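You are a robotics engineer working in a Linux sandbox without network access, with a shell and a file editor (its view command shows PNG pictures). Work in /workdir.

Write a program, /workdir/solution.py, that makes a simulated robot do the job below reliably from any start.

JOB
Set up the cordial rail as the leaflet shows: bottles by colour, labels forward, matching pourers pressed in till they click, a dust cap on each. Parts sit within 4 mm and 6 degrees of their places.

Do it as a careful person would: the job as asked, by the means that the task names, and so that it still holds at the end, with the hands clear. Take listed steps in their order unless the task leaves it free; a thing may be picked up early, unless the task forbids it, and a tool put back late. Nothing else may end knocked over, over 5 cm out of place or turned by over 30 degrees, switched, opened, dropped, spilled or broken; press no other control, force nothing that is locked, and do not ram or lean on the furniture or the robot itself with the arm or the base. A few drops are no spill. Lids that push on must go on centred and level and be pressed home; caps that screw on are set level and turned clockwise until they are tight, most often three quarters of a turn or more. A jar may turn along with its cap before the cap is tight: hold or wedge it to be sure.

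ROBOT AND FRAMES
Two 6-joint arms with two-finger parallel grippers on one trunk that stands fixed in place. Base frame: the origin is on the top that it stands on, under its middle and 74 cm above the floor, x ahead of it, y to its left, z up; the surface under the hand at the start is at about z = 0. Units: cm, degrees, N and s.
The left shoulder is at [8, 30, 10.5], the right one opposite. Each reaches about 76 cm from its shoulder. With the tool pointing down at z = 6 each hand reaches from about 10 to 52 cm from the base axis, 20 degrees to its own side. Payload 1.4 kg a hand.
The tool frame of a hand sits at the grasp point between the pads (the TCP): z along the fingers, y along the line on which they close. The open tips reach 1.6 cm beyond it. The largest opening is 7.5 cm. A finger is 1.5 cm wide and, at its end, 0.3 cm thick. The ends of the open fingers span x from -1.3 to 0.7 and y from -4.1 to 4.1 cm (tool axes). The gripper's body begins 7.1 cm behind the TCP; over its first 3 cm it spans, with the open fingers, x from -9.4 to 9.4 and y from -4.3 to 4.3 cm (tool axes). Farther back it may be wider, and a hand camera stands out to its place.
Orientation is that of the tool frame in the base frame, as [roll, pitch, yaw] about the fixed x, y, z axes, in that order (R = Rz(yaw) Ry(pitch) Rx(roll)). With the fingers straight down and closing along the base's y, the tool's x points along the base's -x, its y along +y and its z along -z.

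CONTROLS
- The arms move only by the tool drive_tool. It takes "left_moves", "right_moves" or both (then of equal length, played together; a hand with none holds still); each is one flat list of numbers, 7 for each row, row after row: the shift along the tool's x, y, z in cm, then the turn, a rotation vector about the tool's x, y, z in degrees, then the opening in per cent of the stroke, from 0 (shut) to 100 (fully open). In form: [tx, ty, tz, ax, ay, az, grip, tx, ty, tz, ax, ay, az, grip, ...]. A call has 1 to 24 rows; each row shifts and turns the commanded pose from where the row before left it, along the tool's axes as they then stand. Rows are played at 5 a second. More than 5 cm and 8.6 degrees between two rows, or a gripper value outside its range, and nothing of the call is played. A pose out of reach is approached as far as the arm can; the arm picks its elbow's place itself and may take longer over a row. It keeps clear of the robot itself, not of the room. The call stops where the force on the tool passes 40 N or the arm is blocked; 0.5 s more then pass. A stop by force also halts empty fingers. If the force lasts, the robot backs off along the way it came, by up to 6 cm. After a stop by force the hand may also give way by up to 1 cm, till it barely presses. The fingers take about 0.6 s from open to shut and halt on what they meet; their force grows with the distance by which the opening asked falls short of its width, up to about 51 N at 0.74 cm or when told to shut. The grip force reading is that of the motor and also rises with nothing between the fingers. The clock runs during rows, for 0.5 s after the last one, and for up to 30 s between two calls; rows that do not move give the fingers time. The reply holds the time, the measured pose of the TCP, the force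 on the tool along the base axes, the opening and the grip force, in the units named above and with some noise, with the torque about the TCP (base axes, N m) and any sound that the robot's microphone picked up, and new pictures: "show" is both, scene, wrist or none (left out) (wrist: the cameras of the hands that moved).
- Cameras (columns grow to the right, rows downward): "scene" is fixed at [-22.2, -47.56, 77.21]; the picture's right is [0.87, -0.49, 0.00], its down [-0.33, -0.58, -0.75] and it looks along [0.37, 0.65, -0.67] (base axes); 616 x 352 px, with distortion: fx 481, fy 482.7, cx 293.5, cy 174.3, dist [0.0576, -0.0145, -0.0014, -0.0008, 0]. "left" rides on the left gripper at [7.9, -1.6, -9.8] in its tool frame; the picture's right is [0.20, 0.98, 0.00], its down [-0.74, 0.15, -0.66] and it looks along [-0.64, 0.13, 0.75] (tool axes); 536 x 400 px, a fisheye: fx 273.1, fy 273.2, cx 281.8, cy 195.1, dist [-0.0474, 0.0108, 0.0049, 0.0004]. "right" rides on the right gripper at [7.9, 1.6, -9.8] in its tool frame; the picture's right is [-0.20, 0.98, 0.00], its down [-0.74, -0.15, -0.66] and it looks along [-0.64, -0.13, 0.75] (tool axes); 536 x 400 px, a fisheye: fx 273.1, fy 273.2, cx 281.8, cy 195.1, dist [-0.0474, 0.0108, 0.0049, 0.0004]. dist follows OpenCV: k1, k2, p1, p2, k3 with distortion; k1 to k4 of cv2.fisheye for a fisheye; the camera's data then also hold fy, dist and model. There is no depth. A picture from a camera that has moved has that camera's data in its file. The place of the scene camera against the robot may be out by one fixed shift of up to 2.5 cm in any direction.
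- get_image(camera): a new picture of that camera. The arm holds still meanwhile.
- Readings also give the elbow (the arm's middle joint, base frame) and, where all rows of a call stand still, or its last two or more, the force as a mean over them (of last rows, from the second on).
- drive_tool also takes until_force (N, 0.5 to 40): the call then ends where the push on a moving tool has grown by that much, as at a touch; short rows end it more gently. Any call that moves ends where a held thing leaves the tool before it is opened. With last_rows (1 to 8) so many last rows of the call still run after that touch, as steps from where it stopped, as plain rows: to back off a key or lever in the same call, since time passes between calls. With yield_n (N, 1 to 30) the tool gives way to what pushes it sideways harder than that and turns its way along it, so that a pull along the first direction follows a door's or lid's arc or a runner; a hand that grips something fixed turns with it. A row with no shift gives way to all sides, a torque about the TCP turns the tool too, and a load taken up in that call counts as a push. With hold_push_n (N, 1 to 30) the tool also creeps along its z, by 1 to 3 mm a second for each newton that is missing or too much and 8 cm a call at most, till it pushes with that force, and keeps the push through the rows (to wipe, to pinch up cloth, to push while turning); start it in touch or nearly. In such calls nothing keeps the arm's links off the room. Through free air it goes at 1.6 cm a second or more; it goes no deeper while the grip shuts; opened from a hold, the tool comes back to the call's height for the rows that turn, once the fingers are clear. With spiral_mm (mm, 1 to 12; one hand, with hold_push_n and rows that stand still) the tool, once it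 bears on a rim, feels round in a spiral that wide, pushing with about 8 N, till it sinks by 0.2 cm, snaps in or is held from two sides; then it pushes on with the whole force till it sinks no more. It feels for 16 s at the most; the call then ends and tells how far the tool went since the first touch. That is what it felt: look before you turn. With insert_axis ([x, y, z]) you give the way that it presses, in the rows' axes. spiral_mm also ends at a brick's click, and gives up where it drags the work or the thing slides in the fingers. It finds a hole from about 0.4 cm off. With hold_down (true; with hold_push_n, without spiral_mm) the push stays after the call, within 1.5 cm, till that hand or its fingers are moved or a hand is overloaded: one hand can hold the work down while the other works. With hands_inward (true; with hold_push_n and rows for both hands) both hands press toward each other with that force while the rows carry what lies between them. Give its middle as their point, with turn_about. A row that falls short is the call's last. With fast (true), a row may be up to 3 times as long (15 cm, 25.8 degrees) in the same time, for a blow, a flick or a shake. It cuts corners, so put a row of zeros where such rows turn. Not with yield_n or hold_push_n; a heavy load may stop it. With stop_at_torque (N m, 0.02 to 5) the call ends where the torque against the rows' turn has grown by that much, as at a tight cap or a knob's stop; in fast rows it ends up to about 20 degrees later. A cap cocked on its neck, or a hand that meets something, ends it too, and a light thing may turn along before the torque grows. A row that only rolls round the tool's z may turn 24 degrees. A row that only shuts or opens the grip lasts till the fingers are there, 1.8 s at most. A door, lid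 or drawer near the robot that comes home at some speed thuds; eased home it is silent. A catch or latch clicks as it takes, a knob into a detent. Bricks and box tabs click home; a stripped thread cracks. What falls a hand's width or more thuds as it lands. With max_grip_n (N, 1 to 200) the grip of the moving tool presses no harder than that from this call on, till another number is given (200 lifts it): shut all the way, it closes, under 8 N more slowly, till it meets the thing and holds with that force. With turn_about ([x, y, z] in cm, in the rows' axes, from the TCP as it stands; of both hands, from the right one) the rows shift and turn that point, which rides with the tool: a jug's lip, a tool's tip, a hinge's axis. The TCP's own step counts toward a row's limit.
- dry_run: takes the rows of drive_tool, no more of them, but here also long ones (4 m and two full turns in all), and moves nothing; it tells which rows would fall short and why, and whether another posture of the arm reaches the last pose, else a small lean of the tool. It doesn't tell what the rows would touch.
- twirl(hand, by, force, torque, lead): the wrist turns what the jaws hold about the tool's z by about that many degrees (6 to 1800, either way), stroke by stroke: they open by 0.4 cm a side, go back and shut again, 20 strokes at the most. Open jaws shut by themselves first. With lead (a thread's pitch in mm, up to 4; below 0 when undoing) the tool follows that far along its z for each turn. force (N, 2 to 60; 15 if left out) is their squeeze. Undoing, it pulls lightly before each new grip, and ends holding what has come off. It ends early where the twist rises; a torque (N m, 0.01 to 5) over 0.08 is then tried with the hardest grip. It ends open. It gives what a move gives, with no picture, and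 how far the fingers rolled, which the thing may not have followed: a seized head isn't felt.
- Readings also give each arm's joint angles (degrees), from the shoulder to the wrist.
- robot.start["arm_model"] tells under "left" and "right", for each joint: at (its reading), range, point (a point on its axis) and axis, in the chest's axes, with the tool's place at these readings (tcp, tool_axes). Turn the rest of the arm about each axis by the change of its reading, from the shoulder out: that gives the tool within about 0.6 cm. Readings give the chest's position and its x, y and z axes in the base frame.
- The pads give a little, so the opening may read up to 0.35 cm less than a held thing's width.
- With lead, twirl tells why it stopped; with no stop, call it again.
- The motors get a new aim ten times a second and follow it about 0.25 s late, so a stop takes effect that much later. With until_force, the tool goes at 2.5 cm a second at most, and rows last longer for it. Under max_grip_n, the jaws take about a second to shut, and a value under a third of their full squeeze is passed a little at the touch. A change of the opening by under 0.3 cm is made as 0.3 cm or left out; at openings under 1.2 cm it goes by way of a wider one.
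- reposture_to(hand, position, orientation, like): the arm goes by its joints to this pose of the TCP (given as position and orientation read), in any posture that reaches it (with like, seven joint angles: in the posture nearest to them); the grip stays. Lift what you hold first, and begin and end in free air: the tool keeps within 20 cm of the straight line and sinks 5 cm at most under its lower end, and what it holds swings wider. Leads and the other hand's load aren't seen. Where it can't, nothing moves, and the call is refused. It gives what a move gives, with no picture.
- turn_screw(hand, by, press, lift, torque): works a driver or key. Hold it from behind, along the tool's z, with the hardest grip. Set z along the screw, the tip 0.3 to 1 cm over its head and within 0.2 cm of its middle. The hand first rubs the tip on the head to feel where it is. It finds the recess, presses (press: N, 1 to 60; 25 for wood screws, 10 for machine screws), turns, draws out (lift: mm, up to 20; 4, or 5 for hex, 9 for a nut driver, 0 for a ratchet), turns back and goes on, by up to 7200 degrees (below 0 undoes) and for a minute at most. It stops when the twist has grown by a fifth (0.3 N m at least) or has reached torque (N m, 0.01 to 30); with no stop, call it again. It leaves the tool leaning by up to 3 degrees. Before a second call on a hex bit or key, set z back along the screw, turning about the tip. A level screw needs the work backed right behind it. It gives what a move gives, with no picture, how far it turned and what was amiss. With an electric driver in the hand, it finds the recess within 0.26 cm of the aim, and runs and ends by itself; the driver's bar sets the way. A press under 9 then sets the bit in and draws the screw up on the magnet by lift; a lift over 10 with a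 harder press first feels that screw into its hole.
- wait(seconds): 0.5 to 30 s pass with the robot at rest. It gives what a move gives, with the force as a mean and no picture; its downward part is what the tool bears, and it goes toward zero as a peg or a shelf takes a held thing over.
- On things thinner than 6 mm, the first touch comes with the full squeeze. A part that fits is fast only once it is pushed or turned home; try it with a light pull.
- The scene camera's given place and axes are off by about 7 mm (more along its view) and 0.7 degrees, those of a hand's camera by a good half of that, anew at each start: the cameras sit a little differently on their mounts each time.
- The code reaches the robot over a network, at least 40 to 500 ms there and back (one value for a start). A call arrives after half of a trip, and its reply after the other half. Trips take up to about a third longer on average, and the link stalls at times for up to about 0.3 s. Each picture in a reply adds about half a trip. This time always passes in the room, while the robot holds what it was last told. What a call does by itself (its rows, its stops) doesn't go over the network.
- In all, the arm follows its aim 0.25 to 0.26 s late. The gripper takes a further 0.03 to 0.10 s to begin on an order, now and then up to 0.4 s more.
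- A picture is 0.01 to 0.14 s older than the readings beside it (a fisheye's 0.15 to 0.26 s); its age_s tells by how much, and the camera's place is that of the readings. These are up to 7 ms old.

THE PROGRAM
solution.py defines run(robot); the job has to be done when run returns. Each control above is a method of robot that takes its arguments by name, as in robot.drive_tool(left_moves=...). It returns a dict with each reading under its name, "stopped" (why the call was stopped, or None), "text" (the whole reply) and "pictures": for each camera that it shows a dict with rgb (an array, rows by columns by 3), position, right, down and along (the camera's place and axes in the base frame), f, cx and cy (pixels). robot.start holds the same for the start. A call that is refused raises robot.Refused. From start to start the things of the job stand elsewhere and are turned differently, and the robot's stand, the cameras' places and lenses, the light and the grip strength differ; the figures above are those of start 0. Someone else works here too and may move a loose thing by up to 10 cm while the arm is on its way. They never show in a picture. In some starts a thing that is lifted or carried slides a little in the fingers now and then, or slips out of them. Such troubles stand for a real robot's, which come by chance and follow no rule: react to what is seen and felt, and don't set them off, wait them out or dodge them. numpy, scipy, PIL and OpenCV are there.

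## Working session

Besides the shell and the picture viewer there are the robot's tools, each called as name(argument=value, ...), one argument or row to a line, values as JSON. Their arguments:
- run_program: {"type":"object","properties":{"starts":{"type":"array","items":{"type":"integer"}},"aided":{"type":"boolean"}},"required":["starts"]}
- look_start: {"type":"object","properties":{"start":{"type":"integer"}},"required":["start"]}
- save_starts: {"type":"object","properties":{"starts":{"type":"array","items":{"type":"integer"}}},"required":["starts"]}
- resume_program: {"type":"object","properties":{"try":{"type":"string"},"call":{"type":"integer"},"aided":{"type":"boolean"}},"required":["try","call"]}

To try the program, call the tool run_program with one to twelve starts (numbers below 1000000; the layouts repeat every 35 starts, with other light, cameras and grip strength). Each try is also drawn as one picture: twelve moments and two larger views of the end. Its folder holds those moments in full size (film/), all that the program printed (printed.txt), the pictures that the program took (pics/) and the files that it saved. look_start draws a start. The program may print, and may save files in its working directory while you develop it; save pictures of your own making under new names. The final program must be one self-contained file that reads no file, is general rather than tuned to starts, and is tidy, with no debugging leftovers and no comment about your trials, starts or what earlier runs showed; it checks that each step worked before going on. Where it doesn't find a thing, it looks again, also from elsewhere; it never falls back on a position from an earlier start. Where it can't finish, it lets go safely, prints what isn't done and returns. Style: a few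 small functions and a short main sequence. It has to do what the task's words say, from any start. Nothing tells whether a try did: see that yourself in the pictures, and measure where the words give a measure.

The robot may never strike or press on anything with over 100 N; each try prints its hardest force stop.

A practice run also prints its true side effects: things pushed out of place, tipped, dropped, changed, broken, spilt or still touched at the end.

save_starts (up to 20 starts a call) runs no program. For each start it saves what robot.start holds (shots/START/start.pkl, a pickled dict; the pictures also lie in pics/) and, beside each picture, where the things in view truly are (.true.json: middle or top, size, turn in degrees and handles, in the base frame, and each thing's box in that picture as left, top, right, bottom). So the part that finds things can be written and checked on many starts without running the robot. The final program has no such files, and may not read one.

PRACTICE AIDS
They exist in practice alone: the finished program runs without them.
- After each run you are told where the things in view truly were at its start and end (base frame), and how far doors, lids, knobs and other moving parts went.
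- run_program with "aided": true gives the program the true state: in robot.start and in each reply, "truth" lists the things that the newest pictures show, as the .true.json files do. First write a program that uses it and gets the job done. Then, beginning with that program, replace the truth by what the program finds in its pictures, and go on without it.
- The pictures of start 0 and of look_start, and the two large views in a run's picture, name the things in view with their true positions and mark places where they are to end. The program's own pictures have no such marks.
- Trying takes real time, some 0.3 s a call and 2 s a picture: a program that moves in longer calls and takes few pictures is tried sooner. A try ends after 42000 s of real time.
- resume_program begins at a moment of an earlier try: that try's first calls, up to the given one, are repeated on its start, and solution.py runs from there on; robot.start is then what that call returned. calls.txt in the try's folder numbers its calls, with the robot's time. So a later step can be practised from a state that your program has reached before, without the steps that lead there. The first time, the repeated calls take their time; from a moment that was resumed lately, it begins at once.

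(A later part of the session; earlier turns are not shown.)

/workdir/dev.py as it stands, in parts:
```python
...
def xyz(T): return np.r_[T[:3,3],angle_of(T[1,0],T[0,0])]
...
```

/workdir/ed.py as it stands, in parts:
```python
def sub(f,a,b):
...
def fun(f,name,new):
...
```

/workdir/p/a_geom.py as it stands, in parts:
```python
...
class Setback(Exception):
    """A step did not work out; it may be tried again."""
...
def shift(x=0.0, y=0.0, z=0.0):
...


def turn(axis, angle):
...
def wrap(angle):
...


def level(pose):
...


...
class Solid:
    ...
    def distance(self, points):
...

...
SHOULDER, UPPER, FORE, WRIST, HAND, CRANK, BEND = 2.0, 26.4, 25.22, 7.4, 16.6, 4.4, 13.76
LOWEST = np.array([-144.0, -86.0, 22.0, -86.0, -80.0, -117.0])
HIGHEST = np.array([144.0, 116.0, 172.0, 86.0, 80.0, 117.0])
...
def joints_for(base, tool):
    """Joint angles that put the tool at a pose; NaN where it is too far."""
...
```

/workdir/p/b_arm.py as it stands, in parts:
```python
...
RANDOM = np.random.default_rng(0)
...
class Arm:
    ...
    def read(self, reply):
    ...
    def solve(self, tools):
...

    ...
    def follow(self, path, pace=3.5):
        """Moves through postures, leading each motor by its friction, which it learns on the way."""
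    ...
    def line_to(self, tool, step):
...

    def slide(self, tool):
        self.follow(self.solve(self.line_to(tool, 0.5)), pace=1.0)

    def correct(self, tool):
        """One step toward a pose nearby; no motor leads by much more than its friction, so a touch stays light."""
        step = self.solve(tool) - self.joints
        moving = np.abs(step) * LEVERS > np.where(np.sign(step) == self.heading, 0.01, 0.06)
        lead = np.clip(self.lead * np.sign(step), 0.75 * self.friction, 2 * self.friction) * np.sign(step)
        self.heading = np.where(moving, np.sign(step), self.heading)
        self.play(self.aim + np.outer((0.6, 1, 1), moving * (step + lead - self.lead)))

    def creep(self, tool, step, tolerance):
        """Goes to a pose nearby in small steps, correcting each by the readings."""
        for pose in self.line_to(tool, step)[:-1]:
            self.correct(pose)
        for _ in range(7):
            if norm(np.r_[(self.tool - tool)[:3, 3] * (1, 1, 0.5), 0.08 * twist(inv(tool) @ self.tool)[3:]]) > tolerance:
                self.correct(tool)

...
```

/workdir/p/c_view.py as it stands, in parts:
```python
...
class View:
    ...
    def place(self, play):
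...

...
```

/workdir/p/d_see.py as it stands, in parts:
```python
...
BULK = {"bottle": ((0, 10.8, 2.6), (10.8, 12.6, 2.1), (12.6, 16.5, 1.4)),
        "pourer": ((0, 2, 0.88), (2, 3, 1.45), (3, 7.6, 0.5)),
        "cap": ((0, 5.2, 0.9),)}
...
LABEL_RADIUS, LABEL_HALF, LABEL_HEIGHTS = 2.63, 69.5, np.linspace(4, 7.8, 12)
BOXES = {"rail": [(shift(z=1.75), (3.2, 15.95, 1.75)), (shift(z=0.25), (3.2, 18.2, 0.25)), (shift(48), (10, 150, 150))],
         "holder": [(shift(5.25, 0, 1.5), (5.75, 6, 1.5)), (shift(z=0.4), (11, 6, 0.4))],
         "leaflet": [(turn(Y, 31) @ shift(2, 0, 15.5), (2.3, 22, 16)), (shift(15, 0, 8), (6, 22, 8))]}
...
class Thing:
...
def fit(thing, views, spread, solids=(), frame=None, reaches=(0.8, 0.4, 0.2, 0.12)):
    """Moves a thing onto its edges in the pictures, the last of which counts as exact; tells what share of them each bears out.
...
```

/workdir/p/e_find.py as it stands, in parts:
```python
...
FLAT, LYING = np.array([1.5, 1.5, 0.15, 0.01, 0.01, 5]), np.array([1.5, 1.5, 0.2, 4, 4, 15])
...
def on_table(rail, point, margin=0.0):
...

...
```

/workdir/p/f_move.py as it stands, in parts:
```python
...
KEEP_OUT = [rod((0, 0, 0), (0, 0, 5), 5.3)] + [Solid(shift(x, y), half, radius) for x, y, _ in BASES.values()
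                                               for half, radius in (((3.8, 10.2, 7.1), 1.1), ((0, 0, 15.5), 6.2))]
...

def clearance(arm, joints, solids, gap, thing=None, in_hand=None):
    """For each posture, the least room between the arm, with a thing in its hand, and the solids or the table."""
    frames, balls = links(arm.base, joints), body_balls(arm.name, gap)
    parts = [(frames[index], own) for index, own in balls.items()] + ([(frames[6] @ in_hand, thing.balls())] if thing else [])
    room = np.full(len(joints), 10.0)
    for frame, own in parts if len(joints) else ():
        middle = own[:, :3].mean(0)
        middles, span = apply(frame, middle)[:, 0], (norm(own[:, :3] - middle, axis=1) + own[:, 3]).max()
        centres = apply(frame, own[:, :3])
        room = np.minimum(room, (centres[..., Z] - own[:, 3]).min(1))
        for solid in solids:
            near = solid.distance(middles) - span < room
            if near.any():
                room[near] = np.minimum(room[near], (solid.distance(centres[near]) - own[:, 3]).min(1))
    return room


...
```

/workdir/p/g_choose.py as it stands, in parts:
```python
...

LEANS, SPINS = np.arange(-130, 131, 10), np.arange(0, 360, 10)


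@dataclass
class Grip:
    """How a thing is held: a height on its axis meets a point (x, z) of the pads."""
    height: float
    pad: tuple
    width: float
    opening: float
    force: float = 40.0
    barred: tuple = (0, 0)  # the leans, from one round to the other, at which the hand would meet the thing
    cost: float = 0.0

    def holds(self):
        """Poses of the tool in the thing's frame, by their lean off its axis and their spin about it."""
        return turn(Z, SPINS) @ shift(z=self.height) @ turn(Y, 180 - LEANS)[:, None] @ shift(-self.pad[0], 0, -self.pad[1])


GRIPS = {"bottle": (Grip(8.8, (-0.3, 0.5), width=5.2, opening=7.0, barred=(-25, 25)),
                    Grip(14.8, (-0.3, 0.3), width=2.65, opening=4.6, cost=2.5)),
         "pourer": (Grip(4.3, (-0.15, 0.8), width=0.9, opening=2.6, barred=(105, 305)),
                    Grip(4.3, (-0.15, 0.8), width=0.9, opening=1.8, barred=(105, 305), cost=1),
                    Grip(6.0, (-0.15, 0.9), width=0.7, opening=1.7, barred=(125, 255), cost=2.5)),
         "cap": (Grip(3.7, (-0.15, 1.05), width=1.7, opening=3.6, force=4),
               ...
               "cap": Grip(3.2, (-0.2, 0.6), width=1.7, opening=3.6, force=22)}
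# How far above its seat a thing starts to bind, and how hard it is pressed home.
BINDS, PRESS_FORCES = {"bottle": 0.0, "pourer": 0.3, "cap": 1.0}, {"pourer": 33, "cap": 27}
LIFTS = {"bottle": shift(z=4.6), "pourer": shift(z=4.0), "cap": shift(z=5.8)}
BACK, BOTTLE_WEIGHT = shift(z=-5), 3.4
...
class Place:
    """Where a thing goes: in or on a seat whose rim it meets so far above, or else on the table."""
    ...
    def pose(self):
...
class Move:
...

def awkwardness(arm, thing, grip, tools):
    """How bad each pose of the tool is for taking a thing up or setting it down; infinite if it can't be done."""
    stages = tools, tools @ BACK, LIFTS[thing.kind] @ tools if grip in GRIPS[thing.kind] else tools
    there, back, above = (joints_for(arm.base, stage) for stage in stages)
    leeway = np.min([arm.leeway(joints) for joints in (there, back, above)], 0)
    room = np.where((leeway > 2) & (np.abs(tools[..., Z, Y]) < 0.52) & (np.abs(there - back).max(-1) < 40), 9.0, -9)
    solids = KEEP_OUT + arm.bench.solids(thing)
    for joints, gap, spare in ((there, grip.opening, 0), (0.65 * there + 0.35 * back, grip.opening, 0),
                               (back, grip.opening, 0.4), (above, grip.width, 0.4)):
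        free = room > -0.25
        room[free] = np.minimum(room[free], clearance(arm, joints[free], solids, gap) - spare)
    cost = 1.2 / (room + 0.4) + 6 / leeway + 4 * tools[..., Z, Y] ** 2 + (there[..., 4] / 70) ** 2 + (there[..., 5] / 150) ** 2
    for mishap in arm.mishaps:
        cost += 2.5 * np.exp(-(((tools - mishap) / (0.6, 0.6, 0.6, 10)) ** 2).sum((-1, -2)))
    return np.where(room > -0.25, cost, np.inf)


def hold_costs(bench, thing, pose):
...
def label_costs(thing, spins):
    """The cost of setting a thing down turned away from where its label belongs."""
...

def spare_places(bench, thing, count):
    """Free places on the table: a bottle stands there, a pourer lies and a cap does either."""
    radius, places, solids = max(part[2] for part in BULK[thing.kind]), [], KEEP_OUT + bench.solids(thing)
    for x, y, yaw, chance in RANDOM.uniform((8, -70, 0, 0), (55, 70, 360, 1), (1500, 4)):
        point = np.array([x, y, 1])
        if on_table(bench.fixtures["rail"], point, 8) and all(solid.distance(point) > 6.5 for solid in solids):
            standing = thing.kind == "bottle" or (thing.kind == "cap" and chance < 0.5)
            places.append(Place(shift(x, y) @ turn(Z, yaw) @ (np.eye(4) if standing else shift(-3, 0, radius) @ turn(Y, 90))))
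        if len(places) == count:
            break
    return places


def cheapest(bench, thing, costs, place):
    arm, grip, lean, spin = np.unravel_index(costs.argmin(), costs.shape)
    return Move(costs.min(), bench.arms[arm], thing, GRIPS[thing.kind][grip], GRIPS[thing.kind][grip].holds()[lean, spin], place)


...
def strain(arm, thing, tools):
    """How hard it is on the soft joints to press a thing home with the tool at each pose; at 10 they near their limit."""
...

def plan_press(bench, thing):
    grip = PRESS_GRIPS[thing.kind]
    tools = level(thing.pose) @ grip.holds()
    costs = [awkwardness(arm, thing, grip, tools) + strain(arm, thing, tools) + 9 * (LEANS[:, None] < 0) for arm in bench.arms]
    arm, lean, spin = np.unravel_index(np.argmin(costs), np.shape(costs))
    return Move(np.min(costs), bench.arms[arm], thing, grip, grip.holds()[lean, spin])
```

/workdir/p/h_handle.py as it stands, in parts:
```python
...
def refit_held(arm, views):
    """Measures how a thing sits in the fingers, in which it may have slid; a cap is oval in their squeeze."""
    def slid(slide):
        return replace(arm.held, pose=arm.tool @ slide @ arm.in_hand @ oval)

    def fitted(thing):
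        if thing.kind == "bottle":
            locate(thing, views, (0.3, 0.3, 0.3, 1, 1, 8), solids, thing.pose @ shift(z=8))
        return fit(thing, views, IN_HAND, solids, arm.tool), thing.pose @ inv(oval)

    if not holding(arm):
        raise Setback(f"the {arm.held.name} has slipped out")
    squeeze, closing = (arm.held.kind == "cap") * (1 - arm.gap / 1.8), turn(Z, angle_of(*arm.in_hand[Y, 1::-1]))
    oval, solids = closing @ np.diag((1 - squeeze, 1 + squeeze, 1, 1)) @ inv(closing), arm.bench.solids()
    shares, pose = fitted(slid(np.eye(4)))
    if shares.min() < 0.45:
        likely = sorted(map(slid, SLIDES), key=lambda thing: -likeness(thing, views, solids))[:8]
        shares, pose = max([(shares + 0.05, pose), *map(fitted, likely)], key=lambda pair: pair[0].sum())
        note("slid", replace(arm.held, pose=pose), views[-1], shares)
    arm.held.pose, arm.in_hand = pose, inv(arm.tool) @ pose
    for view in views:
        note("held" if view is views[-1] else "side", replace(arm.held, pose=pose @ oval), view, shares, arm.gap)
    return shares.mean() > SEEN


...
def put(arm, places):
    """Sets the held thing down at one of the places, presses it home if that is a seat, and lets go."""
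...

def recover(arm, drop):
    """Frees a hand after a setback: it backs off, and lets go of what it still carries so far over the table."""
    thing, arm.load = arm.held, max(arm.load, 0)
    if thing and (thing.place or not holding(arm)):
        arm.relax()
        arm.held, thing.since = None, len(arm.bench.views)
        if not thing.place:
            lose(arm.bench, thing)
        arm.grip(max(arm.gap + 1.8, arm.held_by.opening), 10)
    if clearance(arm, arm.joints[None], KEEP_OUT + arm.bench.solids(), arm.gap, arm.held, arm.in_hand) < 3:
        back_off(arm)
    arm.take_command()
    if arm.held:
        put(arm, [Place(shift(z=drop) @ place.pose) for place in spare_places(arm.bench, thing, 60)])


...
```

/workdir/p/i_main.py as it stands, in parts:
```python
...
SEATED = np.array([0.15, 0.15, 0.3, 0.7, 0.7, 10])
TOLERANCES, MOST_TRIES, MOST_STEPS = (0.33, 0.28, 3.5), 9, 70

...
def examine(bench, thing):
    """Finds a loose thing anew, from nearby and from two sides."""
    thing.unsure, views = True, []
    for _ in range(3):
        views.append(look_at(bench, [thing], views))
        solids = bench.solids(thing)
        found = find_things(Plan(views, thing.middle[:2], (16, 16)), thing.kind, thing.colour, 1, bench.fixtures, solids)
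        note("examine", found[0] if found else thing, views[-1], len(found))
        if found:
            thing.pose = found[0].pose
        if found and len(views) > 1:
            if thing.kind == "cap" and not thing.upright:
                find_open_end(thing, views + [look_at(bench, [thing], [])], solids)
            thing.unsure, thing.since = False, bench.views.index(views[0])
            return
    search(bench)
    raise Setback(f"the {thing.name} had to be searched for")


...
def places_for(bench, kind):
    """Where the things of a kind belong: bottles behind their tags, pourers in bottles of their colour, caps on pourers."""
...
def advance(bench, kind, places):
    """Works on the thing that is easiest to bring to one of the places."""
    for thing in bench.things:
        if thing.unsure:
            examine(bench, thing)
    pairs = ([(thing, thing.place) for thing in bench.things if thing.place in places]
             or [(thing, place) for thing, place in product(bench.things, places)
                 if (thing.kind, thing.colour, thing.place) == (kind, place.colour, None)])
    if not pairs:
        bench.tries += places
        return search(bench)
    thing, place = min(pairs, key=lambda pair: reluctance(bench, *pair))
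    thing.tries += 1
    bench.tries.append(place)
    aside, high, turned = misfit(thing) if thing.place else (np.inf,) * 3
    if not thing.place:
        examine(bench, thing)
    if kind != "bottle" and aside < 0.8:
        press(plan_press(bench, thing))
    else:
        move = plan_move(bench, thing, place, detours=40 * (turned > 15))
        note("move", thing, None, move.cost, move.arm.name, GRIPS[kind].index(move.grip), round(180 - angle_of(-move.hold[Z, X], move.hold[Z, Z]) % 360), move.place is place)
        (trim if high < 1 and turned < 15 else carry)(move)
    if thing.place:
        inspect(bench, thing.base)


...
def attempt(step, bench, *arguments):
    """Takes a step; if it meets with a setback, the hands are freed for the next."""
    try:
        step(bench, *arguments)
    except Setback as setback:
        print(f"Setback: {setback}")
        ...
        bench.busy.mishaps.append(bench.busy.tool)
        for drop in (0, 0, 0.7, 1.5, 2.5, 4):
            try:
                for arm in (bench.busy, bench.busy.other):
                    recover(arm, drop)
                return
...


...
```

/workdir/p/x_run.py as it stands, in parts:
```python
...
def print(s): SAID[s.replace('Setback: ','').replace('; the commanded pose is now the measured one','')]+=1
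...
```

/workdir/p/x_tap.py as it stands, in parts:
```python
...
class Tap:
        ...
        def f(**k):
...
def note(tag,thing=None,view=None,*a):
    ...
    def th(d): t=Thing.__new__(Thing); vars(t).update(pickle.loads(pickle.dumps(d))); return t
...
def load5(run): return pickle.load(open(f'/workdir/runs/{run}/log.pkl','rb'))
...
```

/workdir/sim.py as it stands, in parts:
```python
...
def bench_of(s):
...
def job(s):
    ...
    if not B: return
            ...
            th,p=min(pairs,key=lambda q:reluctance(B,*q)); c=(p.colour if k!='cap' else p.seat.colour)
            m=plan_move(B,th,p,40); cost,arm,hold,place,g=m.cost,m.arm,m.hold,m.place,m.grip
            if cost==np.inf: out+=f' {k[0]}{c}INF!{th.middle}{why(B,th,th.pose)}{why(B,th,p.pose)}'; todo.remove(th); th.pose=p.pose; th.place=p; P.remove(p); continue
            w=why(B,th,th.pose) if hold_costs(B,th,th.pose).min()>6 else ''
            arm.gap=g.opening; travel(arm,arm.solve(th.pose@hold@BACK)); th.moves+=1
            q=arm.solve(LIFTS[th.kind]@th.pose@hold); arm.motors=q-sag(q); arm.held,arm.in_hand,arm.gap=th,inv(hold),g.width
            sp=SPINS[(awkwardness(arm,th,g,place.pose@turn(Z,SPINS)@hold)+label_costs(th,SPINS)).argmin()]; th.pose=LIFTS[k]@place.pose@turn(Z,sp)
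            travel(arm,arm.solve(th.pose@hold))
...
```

View /workdir/tmp/m.png

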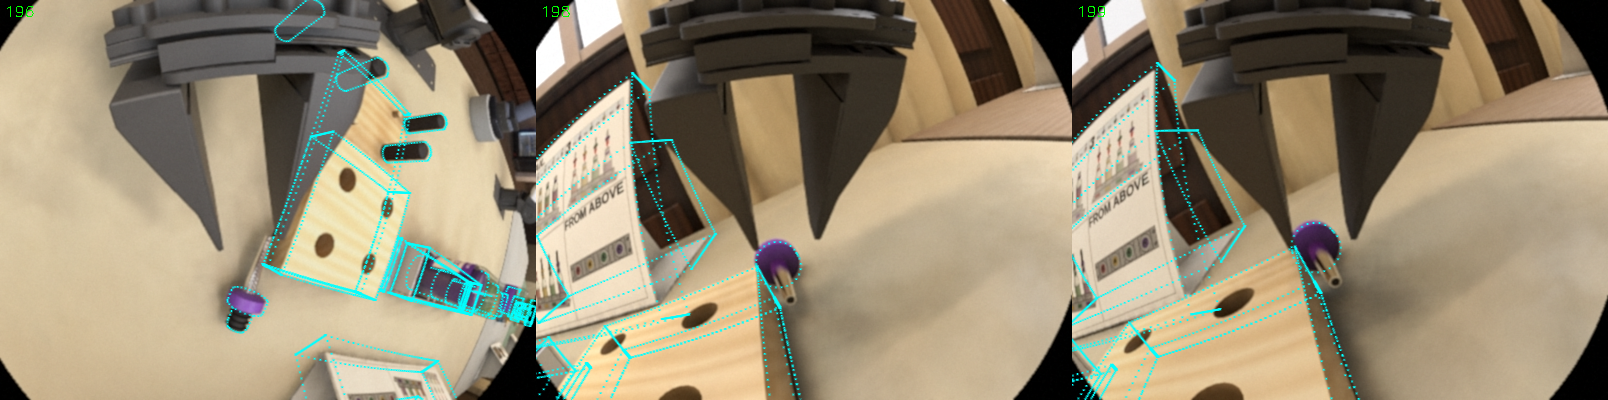

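```bash
cd /workdir && export OMP_NUM_THREADS=1 && cp -r p p_ctx6 && python3 - <<'E'
from ed import *
sub('g_choose','LEANS, SPINS = np.arange(-130, 131, 10), np.arange(0, 360, 10)','SPINS = np.arange(0, 360, 10)')
fun('g_choose','Grip','''
@dataclass
class Grip:
    """How a thing is held: a height on its axis meets a point (x, z) of the pads."""
    height: float
    pad: tuple
    width: float
    opening: float
    leans: tuple = range(-130, 131, 10)  # of the tool off the thing's axis, about its own y or x
    about: int = Y
    force: float = 40.0
    cost: float = 0.0
    for_seat: bool = True

    def holds(self):
        """Poses of the tool in the thing's frame, by their lean and their spin about its axis."""
        leans = turn(self.about, 180 - np.array(self.leans))[:, None]
        return turn(Z, SPINS) @ shift(z=self.height) @ leans @ shift(-self.pad[0], 0, -self.pad[1])
''')
s=open('p/g_choose.py').read()
a=s.index('GRIPS = {"bottle"'); b=s.index('# How far above its seat')
s=s[:a]+'''GRIPS = {"bottle": (Grip(8.8, (-0.3, 0.5), 5.2, 7.0, (*range(-130, -29, 10), *range(30, 131, 10))),
                    Grip(14.8, (-0.3, 0.3), 2.65, 4.6, cost=2.5)),
         "pourer": (Grip(4.3, (-0.15, 0.8), 0.9, 2.6, range(-50, 101, 10)),
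                    Grip(4.3, (-0.15, 0.8), 0.9, 1.8, range(-50, 101, 10), cost=1.5),
                    Grip(6.0, (-0.15, 0.9), 0.7, 1.7, range(-100, 121, 10), cost=3),
                    Grip(2.5, (-0.2, 0.8), 2.9, 4.5, for_seat=False),
                    Grip(1.0, (-0.15, 0.8), 1.7, 3.2, range(-220, -89, 10), cost=1, for_seat=False)),
         "cap": (Grip(3.7, (-0.15, 1.05), 1.7, 3.6, force=4),
                 Grip(4.2, (-0.15, 1.05), 1.7, 2.7, force=4, cost=1.5),
                 Grip(1.3, (-0.15, 1.05), 1.7, 3.0, force=4, cost=1.5, for_seat=False),
                 Grip(2.6, (-0.1, 1.2), 5.2, 6.6, (-90, 90), about=X, force=4, cost=2, for_seat=False))}
PRESS_GRIPS = {"pourer": Grip(4.2, (-0.15, 0.8), 0.9, 2.6, range(-50, 101, 10)),
               "cap": Grip(3.2, (-0.2, 0.6), 1.7, 3.6, force=22)}
'''+s[b:]
open('p/g_choose.py','w').write(s)
fun('g_choose','awkwardness','''
def awkwardness(arm, thing, grip, tools):
    """How bad each pose of the tool is for taking a thing up or setting it down; infinite if it can't be done."""
    stages = tools, tools @ BACK, LIFTS[thing.kind] @ tools if grip in GRIPS[thing.kind] else tools
    there, back, above = (joints_for(arm.base, stage) for stage in stages)
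    leeway = np.min([arm.leeway(joints) for joints in (there, back, above)], 0)
    room = np.where((leeway > 2) & (np.abs(tools[..., Z, Y]) < 0.52) & (np.abs(there - back).max(-1) < 40), 9.0, -9)
    solids = KEEP_OUT + arm.bench.solids(thing)
    way_in = [(there + part * (back - there), grip.opening, 0.3 * part) for part in (0, 1, 0.3, 0.6)]
    for joints, gap, spare in way_in + [(above, grip.width, 0.3)]:
        free = room > 0.15
        room[free] = np.minimum(room[free], clearance(arm, joints[free], solids, gap, floor=-0.6) - spare)
    cost = (1 + room / 2) / room ** 2 + 6 / leeway + 4 * tools[..., Z, Y] ** 2 + (there[..., 4] / 70) ** 2 + (there[..., 5] / 150) ** 2
    for mishap in arm.mishaps:
        cost += 2.5 * np.exp(-(((tools - mishap) / (0.6, 0.6, 0.6, 10)) ** 2).sum((-1, -2)))
    return np.where(room > 0.15, cost, np.inf)
''')
fun('g_choose','hold_costs','''
def hold_costs(bench, thing, pose, seated=False):
    """The cost of holding a thing at a pose, by arm, by grip and lean, and by spin."""
    def costs(arm, grip):
        tools, leans = pose @ grip.holds(), np.array(grip.leans)[:, None]
        cost = awkwardness(arm, thing, grip, tools) + ((np.abs(leans) - 30) / (40 if thing.kind == "bottle" else 80)) ** 2
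        if seated:
            cost += np.where(grip.for_seat & (0 <= leans) & (leans <= 110), strain(arm, thing, tools).clip(0, 10) / 5, np.inf)
        return cost + grip.cost / 2

    return np.array([np.vstack([costs(arm, grip) for grip in GRIPS[thing.kind]]) for arm in bench.arms])
''')
fun('g_choose','spare_places','''
def spare_places(bench, thing, slack=0.0):
    """Free places on the table: a bottle stands there, a pourer lies and a cap does either; slack allows a slant."""
    radius, solids = max(part[2] for part in BULK[thing.kind]), KEEP_OUT + bench.solids(thing)
    for x, y, yaw, slant, chance in RANDOM.uniform((8, -1, 0, -1, 0), (55, 1, 360, 1, 1), (1500, 5)):
        point, slant = np.array([x, 35 * (y + y ** 3), 1]), 65 * slant * min(slack, 1)
        if on_table(bench.fixtures["rail"], point, 8) and all(solid.distance(point) > 6.5 for solid in solids):
            lying = shift(z=radius + thing.length / 2 * abs(np.sin(np.radians(slant)))) @ turn(Y, 90 + slant) @ shift(z=-thing.length / 2)
            standing = thing.kind == "bottle" or (thing.kind == "cap" and chance < 0.5)
            yield Place(shift(*point[:2], slack) @ turn(Z, yaw) @ (np.eye(4) if standing else lying))
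''')
fun('g_choose','cheapest','''
def cheapest(bench, thing, grips, costs, place=None):
    arm, row, spin = np.unravel_index(np.argmin(costs), np.shape(costs))
    grip, holds = [(grip, holds) for grip in grips for holds in grip.holds()][row]
    return Move(np.min(costs), bench.arms[arm], thing, grip, holds[spin], place)
''')
fun('g_choose','plan_move','''
def plan_move(bench, thing, place, detours=False):
    """The next move of a thing: to its place, or to a spare one where it can be taken anew."""
    take, give = hold_costs(bench, thing, thing.pose), hold_costs(bench, thing, place.pose, seated=True)
    label_unseen = (thing.kind == "bottle") * (np.abs(np.abs(wrap(SPINS + 180)) - LABEL_HALF) > 45)
    onward = label_unseen + (give[..., None, :] + label_costs(thing, SPINS - SPINS[:, None])).min(-1)
    best = cheapest(bench, thing, GRIPS[thing.kind], take + onward, place)
    for count, spare in enumerate(spare_places(bench, thing) if detours and best.cost > take.min() + 7 else ()):
        if count > (40 if best.cost < 25 else 200):
            break
        rest = hold_costs(bench, thing, spare.pose)
        detour = cheapest(bench, thing, GRIPS[thing.kind], take + rest + (rest + onward).min() + 4 + 3 * thing.moves, spare)
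        best = min(best, detour, key=lambda move: move.cost)
    return best
''')
fun('g_choose','plan_press','''
def plan_press(bench, thing):
    grip = PRESS_GRIPS[thing.kind]
    tools, blind = level(thing.pose) @ grip.holds(), np.array(grip.leans)[:, None] < 0
    costs = [awkwardness(arm, thing, grip, tools) + strain(arm, thing, tools) + 9 * blind for arm in bench.arms]
    return cheapest(bench, thing, [grip], costs)
''')
sub('f_move','def clearance(arm, joints, solids, gap, thing=None, in_hand=None):','def clearance(arm, joints, solids, gap, thing=None, in_hand=None, floor=0.0):')
sub('f_move','(centres[..., Z] - own[:, 3]).min(1))','(centres[..., Z] - own[:, 3]).min(1) - floor)')
sub('d_see','''"holder": [(shift(5.25, 0, 1.5), (5.75, 6, 1.5)), (shift(z=0.4), (11, 6, 0.4))],''','''"holder": [(shift(5.25, 0, 1.5), (5.75, 6, 1.5)), (shift(), (11, 6, 0.3))]
         + [(shift(x, y), (0.35, 0.35, 1.7)) for x, y in product((-3.4, -8.5), (-3, 3))],''')
sub('h_handle','''def recover(arm, drop):
    """Frees a hand after a setback: it backs off, and lets go of what it still carries so far over the table."""''','''def recover(arm, slack):
    """Frees a hand after a setback: it backs off, and puts what it still carries on the table."""''')
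sub('h_handle','put(arm, [Place(shift(z=drop) @ place.pose) for place in spare_places(arm.bench, thing, 60)])','put(arm, list(spare_places(arm.bench, thing, slack))[:200])')
sub('h_handle','(arm.held.kind == "cap") * (1 - arm.gap / 1.8)','(arm.held.kind == "cap") * max(1 - arm.gap / 1.8, 0)')
sub('i_main','for drop in (0, 0, 0.7, 1.5, 2.5, 4):','for slack in (0, 0, 0.4, 0.7, 1, 2):')
sub('i_main','recover(arm, drop)','recover(arm, slack)')
sub('i_main','detours=40 * (turned > 15)','detours=turned > 15')
sub('i_main','(0.33, 0.28, 3.5), 9, 70','(0.33, 0.28, 3.5), 12, 80')
sub('i_main','''            thing.unsure, thing.since = False, bench.views.index(views[0])
''','''            thing.unsure, thing.since, holder = False, bench.views.index(views[0]), replace(bench.fixtures["holder"])
            if fit(holder, views, FLAT, bench.solids(bench.fixtures["holder"])).min() > 0.55:
                bench.fixtures["holder"] = holder
''')
sub('b_arm','''        self.follow(self.solve(self.line_to(tool, 0.5)), pace=1.0)
''','''        self.follow(self.solve(self.line_to(tool, 0.5)), pace=1.0)
        self.expect(tool)

    def expect(self, tool):
        note("lag", None, None, norm((self.tool - tool)[:3, 3]))
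        if norm((self.tool - tool)[:3, 3]) > 1.2:
            raise Setback(f"the {self.name} hand is held up")
''')
sub('b_arm','''            self.correct(pose)
''','''            self.correct(pose)
            self.expect(pose)
''')
E
cat sim.py
```

```text
exec(open('/workdir/dev.py').read()); ALL()
from lay import things as truth0
def bench_of(s):
    log,notes,S,V,lens=load5('017_start2'); R=type('R',(),{})(); R.start=log[0][2]; R.Refused=Exception
    B=restore(Tap(R),S[0],[],lens); T=truth0(s); rail=None
    for f in sorted(glob.glob('runs/*/log.pkl'))[::-1]:
        r=f.split('/')[1]
        if int(r[:3])>=17 and int(r.split('start')[1])%35==s:
            l=load5(r)
            if l[2][0]['tag']=='stock' and l[2][0]['call']: 
                rail=mkthing(l[2][0]['fix'][0]); T+=[t for t in truth(l[0][:l[2][0]['call']]) if not any(u['name']==t['name'] and norm(np.subtract(u['centre'],t['centre']))<1 for u in T)]; break
    L=[t for t in T if t['name']=='leaflet']; H=[t for t in T if t['name']=='pourer holder'][0]
    if not L: return None
    L=L[0]; yaw=-45 if s in(3,5,9,11,14,15,16,21,26) else 0
    rail=rail or Thing('rail',shift(*L['centre'][:2])@turn(Z,yaw)@shift(-24,3),tags=(0,1,2,3))
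    B.fixtures={'rail':rail,'holder':Thing('holder',shift(*H['centre'][:2])@turn(Z,H['yaw']+90)),'leaflet':Thing('leaflet',shift(*L['centre'][:2])@turn(Z,L['yaw']+90)@shift(-9.65))}
    B.things=true_things(T)
    for a in B.arms: a.set_errors(np.zeros(15)); a.motors=mirrored(a,PARKED)
    B.s=s; return B
def go(arm,tool):
    for o in arm.bench.arms:
        if o is not arm: o.motors=mirrored(o,PARKED)
    q=arm.solve(tool)
    try: n=len(route(arm,q))
    except Setback: n='X'; pickle.dump((arm.name,arm.motors,q,arm.gap,arm.in_hand,arm.held and arm.bench.things.index(arm.held),[t.pose for t in arm.bench.things]),open(f'tmp/route{arm.bench.s}.pkl','wb'))
    arm.motors=q-sag(q); return str(n)
def lean(h): return round(180-angle_of(h[Z,X]*-1,h[Z,Z])%360)

def why(B,th,pose):
    out=[]
    for arm in B.arms:
        g=GRIPS[th.kind][-1]; T=pose@g.holds(); J=[joints_for(arm.base,t) for t in (T,T@BACK,LIFTS[th.kind]@T)]; ok=(np.min([arm.leeway(j) for j in J],0)>2)&(abs(T[...,2,1])<.52)
        if not ok.any(): out.append('unreach'); continue
        S=[('table',[]),('keep',KEEP_OUT),('robot',robot_solids())]+[(t.name,t.solids()) for t in [*B.fixtures.values(),*B.things] if t is not th]
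        R=np.array([[clearance(arm,j[ok],s,g.opening)-sp for j,sp in zip(J,(0,.4,.4))] for _,s in S]); b=R.min((0,1)).argmax(); i,k=np.unravel_index(R[:,:,b].argmin(),R.shape[:2])
        out.append(f'{S[i][0]}@{k}:{R[i,k,b]:.1f}')
    return '('+','.join(out)+')'

def travel(arm,q,looks=()):
    if not arm.other.held: arm.other.motors=mirrored(arm.other,PARKED)
    if ROUTES:
        try: route(arm,q)
        except Setback: print(' NOROUTE',end='')
    arm.motors=q-sag(q)
def look(arm): return type('V',(),dict(eye=(arm.tool@arm.mount)[:3,3],arm=arm))
ROUTES=int(os.environ.get('R',0)); LOOK=int(os.environ.get('L',0))
def geo(th,v): e=apply(inv(level(th.pose)@shift(z=th.length/2)),v.eye)[0]; return f'{v.arm.name[0]}{norm(e):.0f}/{angle_of(e[1],e[0]):.0f}/{np.degrees(np.arcsin(unit(e)[2])):.0f}'
def job(s):
    B=bench_of(s); t0=time.time(); out=f'{s}: '
    if not B: return
    for a in B.arms: a.mishaps=[]
    for k in BULK:
        P=places_for(B,k); todo=[t for t in B.things if t.kind==k]
        for _ in range(12):
            pairs=[(t,p) for t in todo for p in P if t.colour==p.colour]
            if not pairs: break
            th,p=min(pairs,key=lambda q:reluctance(B,*q)); c=(p.colour if k!='cap' else p.seat.colour)
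            m=plan_move(B,th,p,40); cost,arm,hold,place,g=m.cost,m.arm,m.hold,m.place,m.grip
            if cost==np.inf: out+=f' {k[0]}{c}INF!{th.middle}{why(B,th,th.pose)}{why(B,th,p.pose)}'; todo.remove(th); th.pose=p.pose; th.place=p; P.remove(p); continue
            w=why(B,th,th.pose) if hold_costs(B,th,th.pose).min()>6 else ''
            arm.gap=g.opening; travel(arm,arm.solve(th.pose@hold@BACK)); th.moves+=1
            q=arm.solve(LIFTS[th.kind]@th.pose@hold); arm.motors=q-sag(q); arm.held,arm.in_hand,arm.gap=th,inv(hold),g.width
            sp=SPINS[(awkwardness(arm,th,g,place.pose@turn(Z,SPINS)@hold)+label_costs(th,SPINS)).argmin()]; th.pose=LIFTS[k]@place.pose@turn(Z,sp)
            travel(arm,arm.solve(th.pose@hold))
            if LOOK and place.seat: own=look(arm); out+=f' [{k[0]} {geo(th,own)} {geo(th,look_at(B,[replace(th,pose=inv(LIFTS[k])@th.pose),th],[own]))}]'
            th.pose=inv(LIFTS[k])@th.pose; arm.held=None; arm.gap=g.opening; q=arm.solve(th.pose@hold@BACK); arm.motors=q-sag(q)
            done=place is p and (k!='bottle' or sp==0)
            if cost>8 or place is not p: out+=f" {k[0]}{c}{arm.name[0].upper()}{lean(hold)}{chr(39)*GRIPS[k].index(g)}:{cost:.0f}"+w+('' if done else '>' if place is not p else '~')
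            if done: todo.remove(th); th.place=p; P.remove(p)
            if done and LOOK and k=='cap':
                V=[]
                for _ in range(2): V.append(look_at(B,stack_of(B,th.base),V)); out+=' i'+geo(th.base,V[-1])
        if todo: out+=f' LEFT{len(todo)}'
    print(out,f'[{time.time()-t0:.0f}s]',flush=True)
if __name__=='__main__':
  for s in map(int,sys.argv[1:]): job(s)
```

```bash
cd /workdir && export OMP_NUM_THREADS=1 && sed -i 's/g=GRIPS\[th.kind\]\[-1\]/g=GRIPS[th.kind][1]/' sim.py && (timeout 560 python3 sim.py 0 13 34 33 4 $(seq 1 3) $(seq 5 12) > tmp/s1.txt 2>&1 & timeout 560 python3 sim.py $(seq 14 32) > tmp/s2.txt 2>&1; wait); cat tmp/s1.txt tmp/s2.txt | cut -c1-260 | head -50
```

```text
0:  b0L30':9~ b0L30':12~ b3L30:8> p1R90'':9 c1INF![ 1.1 16.3  2.6](keep@0:1.0,keep@0:0.9)(unreach,yellow pourer@0:0.9) [81s]
13:  b2R70:9~ p3R-60''':13> p0R-60''':14> p1INF![ 44.7 -27.9   1.5](unreach,holder@0:-0.2)(yellow bottle@0:1.6,yellow bottle@0:1.6) [50s]
34:  b1L30:10> p2R60'':13 p0R-70''':15> p3R-90'''':24(holder@0:-0.4,table@0:0.2)> [53s]
33:  b3L80':9 b2L30:15> b2L50':8 p3R90''':43> p3L80'':35 p2INF![ 12.6 -54.1   4.8](unreach,holder@0:1.5)(green bottle@0:1.6,unreach) p1R-60''':13> c3INF![  5.6 -49.3   3.4](unreach,holder@0:2.9)(green pourer@0:-0.6,unreach) c2R20:16> c2R20:16> c2L60':11 [207s]
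4:  b2L50:9~ p2R80:10 p3R-70''':13> [56s]
1:  p1INF![29.1  4.7  1.4](purple bottle@0:-2.6,purple bottle@0:-1.1)(yellow bottle@0:1.6,yellow bottle@0:1.6) [28s]
2:  b3L30:6> p2R80'':9 p1R-90'''':20(purple bottle@0:-1.3,cap@0:0.1)> [48s]
14:  b0L80':11~ b2L60:8> p0R90':13 p2L-70''':13> [60s]
15:  b0L60:9> p1R-90'''':16> [50s]
16:  p0L100:8 c3R0:11> [37s]
17:  b1L30:9> p0R80:10 p1R-70''':13> [47s]
18:  b2L50:8~ [34s]
19:  b1L30:9~ p0R100':16 p1R-100'''':17> p3R-90'''':16> [52s]
20:  p1R-60''':12> p2R-90'''':14> [47s]
21:  b0L60:9~ b0L50':9 b3L60:9~ p2INF![ 17.  -14.7   1.5](holder@0:-0.5,cap@0:-0.2)(green bottle@0:1.6,green bottle@0:1.6) [43s]
22:  p0R-50:12> [38s]
23:  p1R80':9 c0R-10:11> [38s]
24:  p2R80':8 p0L90':15 [39s]
25:  b2L30:8> p2R90':8 p3R-80''':16> p0R-50:12> [57s]
```

```bash
cd /workdir && export OMP_NUM_THREADS=1 && python3 - <<'E' 2>&1 | head -60
import sys; sys.argv=['x']
exec(open('sim.py').read())
for s in (0,1,30,31,10,23,25,33):
    B=bench_of(s); print(s,xyz(B.fixtures['rail'].pose),end=' ')
    for p in places_for(B,'bottle'):
        o=''
        for k,h in (('pourer',14.5),('cap',17.7)):
            for arm in B.arms:
                g=GRIPS[k][0]; T=p.pose@shift(z=h)@g.holds(); J=[joints_for(arm.base,t) for t in (T,T@BACK,LIFTS[k]@T)]; L=np.min([arm.leeway(j) for j in J],0); L[np.array(g.leans)<0]=-99
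                o+=f'{max(L.max(),-9):.0f},'
        print('|',o,end=' ')
    print()
arm=B.arms[0]; g=GRIPS['cap'][0]
for r in (12,14,15,16,18,20):
    T=shift(6+r,30,18.2)@g.holds(); J=np.array([joints_for(arm.base,t) for t in (T,T@BACK,LIFTS['cap']@T)]); L=np.array([arm.leeway(j) for j in J]); L[:,np.array(g.leans)<0]=-99; i,j=np.unravel_index(L.min(0).argmax(),L.shape[1:])
    print(r,g.leans[i],SPINS[j],L[:,i,j],J[:,i,j].round())
print(load5('024_start4')[0][0][2]['arm_model']['right'])
E
```

```text
0 [20.7  24.9  -0.21  0.32] | 5,47,3,39, | -1,65,-2,57, | 8,61,4,64, | 20,59,16,54, 
1 [30.6 24.4  0.   0. ] | 26,36,22,38, | 23,57,21,51, | 27,66,25,58, | 37,64,37,57, 
30 [26.17 25.03 -0.16  0.07] | 16,40,11,37, | 13,61,8,52, | 16,63,15,61, | 28,62,26,55, 
31 [25.7 29.1  0.   0. ] | 19,28,15,25, | 13,49,8,51, | 13,60,9,63, | 20,63,19,60, 
10 [ 36.76 -24.14  -0.47   0.36] | 64,48,61,47, | 60,41,63,40, | 49,38,52,36, | 34,40,27,39, 
23 [ 36.18 -25.16  -0.33  -0.04] | 63,47,62,46, | 61,39,63,39, | 49,37,51,34, | 30,39,24,37, 
25 [35.8 -5.8  0.   0. ] | 51,64,50,56, | 58,56,53,53, | 63,48,60,47, | 64,40,61,38, 
33 [ 15.82 -24.95   0.05   0.18] | 58,13,53,8, | 63,-4,63,-5, | 64,-9,60,-9, | 50,-6,43,-8, 
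12 40 0 [-0.27 -9.91 -2.72] [[  0. -53. 113.  80.  -0.   0.]
 [  0. -51. 100.  91.  -0.   0.]
 [  0. -44.  95.  89.  -0.   0.]]
14 40 0 [ 5.73 -3.91  0.37] [[  0. -50. 113.  76.  -0.   0.]
 [  0. -49. 101.  88.  -0.   0.]
 [  0. -41.  95.  86.  -0.   0.]]
15 40 0 [ 8.73 -0.91  1.85] [[  0. -48. 113.  75.  -0.   0.]
 [  0. -47. 101.  86.  -0.   0.]
 [  0. -39.  95.  84.  -0.   0.]]
16 40 0 [11.73  1.74  3.28] [[  0. -46. 113.  73.  -0.   0.]
 [  0. -46. 102.  84.  -0.   0.]
 [  0. -38.  95.  83.  -0.   0.]]
18 40 0 [16.3   4.91  6.01] [[  0. -43. 113.  70.  -0.   0.]
 [  0. -43. 102.  81.  -0.   0.]
 [  0. -35.  95.  80.  -0.   0.]]
20 40 0 [19.31  7.91  8.53] [[  0. -39. 112.  67.  -0.   0.]
 [  0. -40. 102.  78.  -0.   0.]
 [  0. -32.  94.  77.  -0.   0.]]
{'at': [0.54, 25.21, 0.0, 73.84, 81.48, 89.25, 0.79], 'range': [[-148.0, 173.0], [-88.0, 118.0], [0.0, 0.0], [2.0, 175.0], [-88.0, 88.0], [2.0, 178.0], [-118.0, 118.0]], 'point': [[6.0, -30.0, -4.09], [8.0, -29.98, 0.0], [8.0, -29.98, 0.0], [19.24, -29.87, 23.89], [44.38, -29.63, 25.96], [48.26, -29.6, 18.53], [44.28, -29.59, 15.03]], 'axis': [[0.0, 0.0, 1.0], [-0.0095, 1.0, 0.0], [0.0, 0.0, 0.0], [-0.0095, 1.0, 0.0], [-0.0095, 1.0, 0.0], [-0.9999, -0.0095, 0.0092], [-0.0093, 0.013, -0.9999]], 'slides': [False, False, False, False, False, False, False], 'tcp': [39.76, -29.4, 1.98], 'tool_axes': [[-0.9999, 0.0043, 0.0093], [0.0044, 0.9999, 0.0129], [-0.0093, 0.013, -0.9999]]}
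```

```bash
cd /workdir && export OMP_NUM_THREADS=1 && python3 - <<'E' 2>&1 | head -60
import sys; sys.argv=['x']
exec(open('sim.py').read())
B=bench_of(33); arm=B.arms[0]
def lw(j,w0):
    wrist = SHOULDER+UPPER * np.sin(np.radians(j[..., 1])) + FORE * np.sin(np.radians(j[..., 1:3].sum(-1) - BEND))+ WRIST * np.sin(np.radians(j[..., 1:4].sum(-1)))
    return np.nan_to_num(np.minimum(np.minimum(j-LOWEST,HIGHEST-j).min(-1),4*(wrist-w0)),nan=-99)
for w0 in (3,1):
 for h in (3.7,2.2):
  g=replace(GRIPS['cap'][0],height=h,leans=range(-100,110,5))
  for r in (10.7,12.5,15):
    T=shift(6+r,30,18.2)@g.holds(); J=np.array([joints_for(arm.base,t) for t in (T,LIFTS['cap']@T)]); L=np.array([lw(j,w0) for j in J]); neg=L.min(0)[np.array(g.leans)<0].max(); L[:,np.array(g.leans)<0]=-99; i,j=np.unravel_index(L.min(0).argmax(),L.shape[1:])
    print(w0,h,r,g.leans[i],SPINS[j],L[:,i,j],J[1,i,j].round(),'neg',round(neg),'strain',strain(arm,Thing('cap',T),T[i,j]).round(1))
for t in B.things: print(t.name,t.middle,t.upright)
print({k:xyz(f.pose) for k,f in B.fixtures.items()})
E
ls runs/020_start33 shots/33/pics
```

```text
3 3.7 10.7 40 0 [-1.56 -4.81] [  0. -45.  94.  91.  -0.   0.] neg -31 strain 63.3
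3 3.7 12.5 45 0 [0.1 0.1] [  0. -47.  98.  84.  -0.   0.] neg -25 strain 61.4
3 3.7 15 50 10 [7.04 6.17] [-23. -47. 102.  80. -25. -23.] neg -18 strain 44.4
3 2.2 10.7 40 0 [-1.56 -2.46] [  0. -48.  99.  88.  -0.   0.] neg -28 strain 57.5
3 2.2 12.5 40 0 [5.64 0.53] [  0. -45. 100.  85.  -0.   0.] neg -23 strain 47.0
3 2.2 15 45 0 [10.1   8.47] [  0. -46. 104.  78.  -0.   0.] neg -17 strain 40.9
1 3.7 10.7 45 0 [ 0.9 -1.1] [  0. -50.  98.  87.  -0.   0.] neg -31 strain 72.0
1 3.7 12.5 50 0 [2.84 2.84] [  0. -52. 102.  80.  -0.   0.] neg -25 strain 72.4
1 3.7 15 50 0 [12.84 10.32] [  0. -49. 103.  76.  -0.   0.] neg -18 strain 57.1
1 2.2 10.7 45 0 [0.9 0.9] [  0. -52. 102.  85.  -0.   0.] neg -28 strain 66.9
1 2.2 12.5 45 0 [8.1  4.23] [  0. -50. 103.  82.  -0.   0.] neg -23 strain 55.8
1 2.2 15 50 0 [12.84 12.51] [  0. -51. 108.  73.  -0.   0.] neg -17 strain 51.6
red bottle [17.7  5.2  8.3] True
cap [  5.6 -49.3   3.4] True
yellow bottle [-13.2  -8.    8.3] True
cap [  0.7 -68.6   2.6] True
green bottle [-3.8  9.8  8.3] True
cap [ -0.3 -49.4   3.4] True
purple bottle [20.9 -4.7  8.3] True
cap [  4.  -55.7   3.4] True
red pourer [ 11.5 -48.2   4.8] True
yellow pourer [ 24.4 -49.1   1.5] False
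green pourer [ 12.6 -54.1   4.8] True
purple pourer [ 18.3 -67.5   1.5] False
{'rail': array([ 15.82, -24.95,   0.05,   0.18]), 'holder': array([  9.6, -51.6,   0. ,  11. ]), 'leaflet': array([ 32.85, -15.93,   0.  ,  -1.  ])}
runs/020_start33:
calls.txt
film
film.png
log.pkl
pics
printed.txt
solution.py

shots/33/pics:
000_left.json
000_left.png
000_left.true.json
000_right.json
000_right.png
000_right.true.json
000_scene.json
000_scene.png
000_scene.true.json
```

View /workdir/shots/33/pics/000_scene.png

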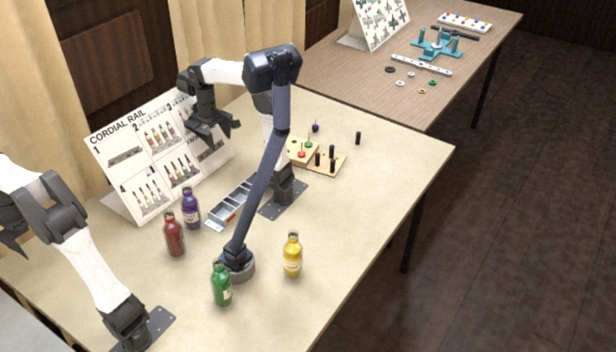

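```bash
cd /workdir && export OMP_NUM_THREADS=1 && python3 - <<'E' 2>&1 | head -60
import sys; sys.argv=['x']
exec(open('sim.py').read())
B=bench_of(0)
for a in B.arms: a.mishaps=[]
for k in ('bottle','pourer'):
    for p in places_for(B,k):
        t=[t for t in B.things if t.kind==k and t.colour==p.colour][0]; t.pose=p.pose; t.place=p
P=places_for(B,'cap'); caps=sorted([t for t in B.things if t.kind=='cap'],key=lambda t:norm(t.middle-(1.1,16.3,2.6))); th=caps[0]
p=[p for p in P if p.seat.colour==1][0]
for t,q in zip(caps[1:],[q for q in P if q is not p]): t.pose=q.pose; t.place=q
t0=time.time(); take=hold_costs(B,th,th.pose); give=hold_costs(B,th,p.pose,True); print(time.time()-t0)
rows=[(i,l) for i,g in enumerate(GRIPS['cap']) for l in g.leans]
for n,c in (('take',take),('give',give)):
    for a in (0,1): print(n,a,[(r,round(x,1)) for r,x in zip(rows,c[a].min(1).tolist()) if x<99][:12])
E
```

```text
0.3159220218658447
take 0 [((0, -30), 10.2), ((0, -20), 3.8), ((0, -10), 2.9), ((0, 0), 15.3), ((0, 10), 17.9), ((1, -30), 7.4), ((1, -20), 4.4), ((1, -10), 3.2), ((1, 0), 5.3), ((1, 10), 4.8), ((1, 20), 14.4), ((2, -40), 4.9)]
take 1 [((0, 20), 2.2), ((0, 40), 5.1), ((0, 50), 3.3), ((1, -30), 6.8), ((1, -20), 9.0), ((1, -10), 12.9), ((1, 20), 3.7), ((1, 30), 9.1), ((1, 40), 3.0), ((1, 50), 2.8), ((1, 60), 4.8), ((2, 20), 9.4)]
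give 0 []
give 1 [((0, 70), 4.7), ((1, 70), 5.4), ((1, 80), 11.9), ((1, 90), 13.6), ((1, 100), 15.0)]
```

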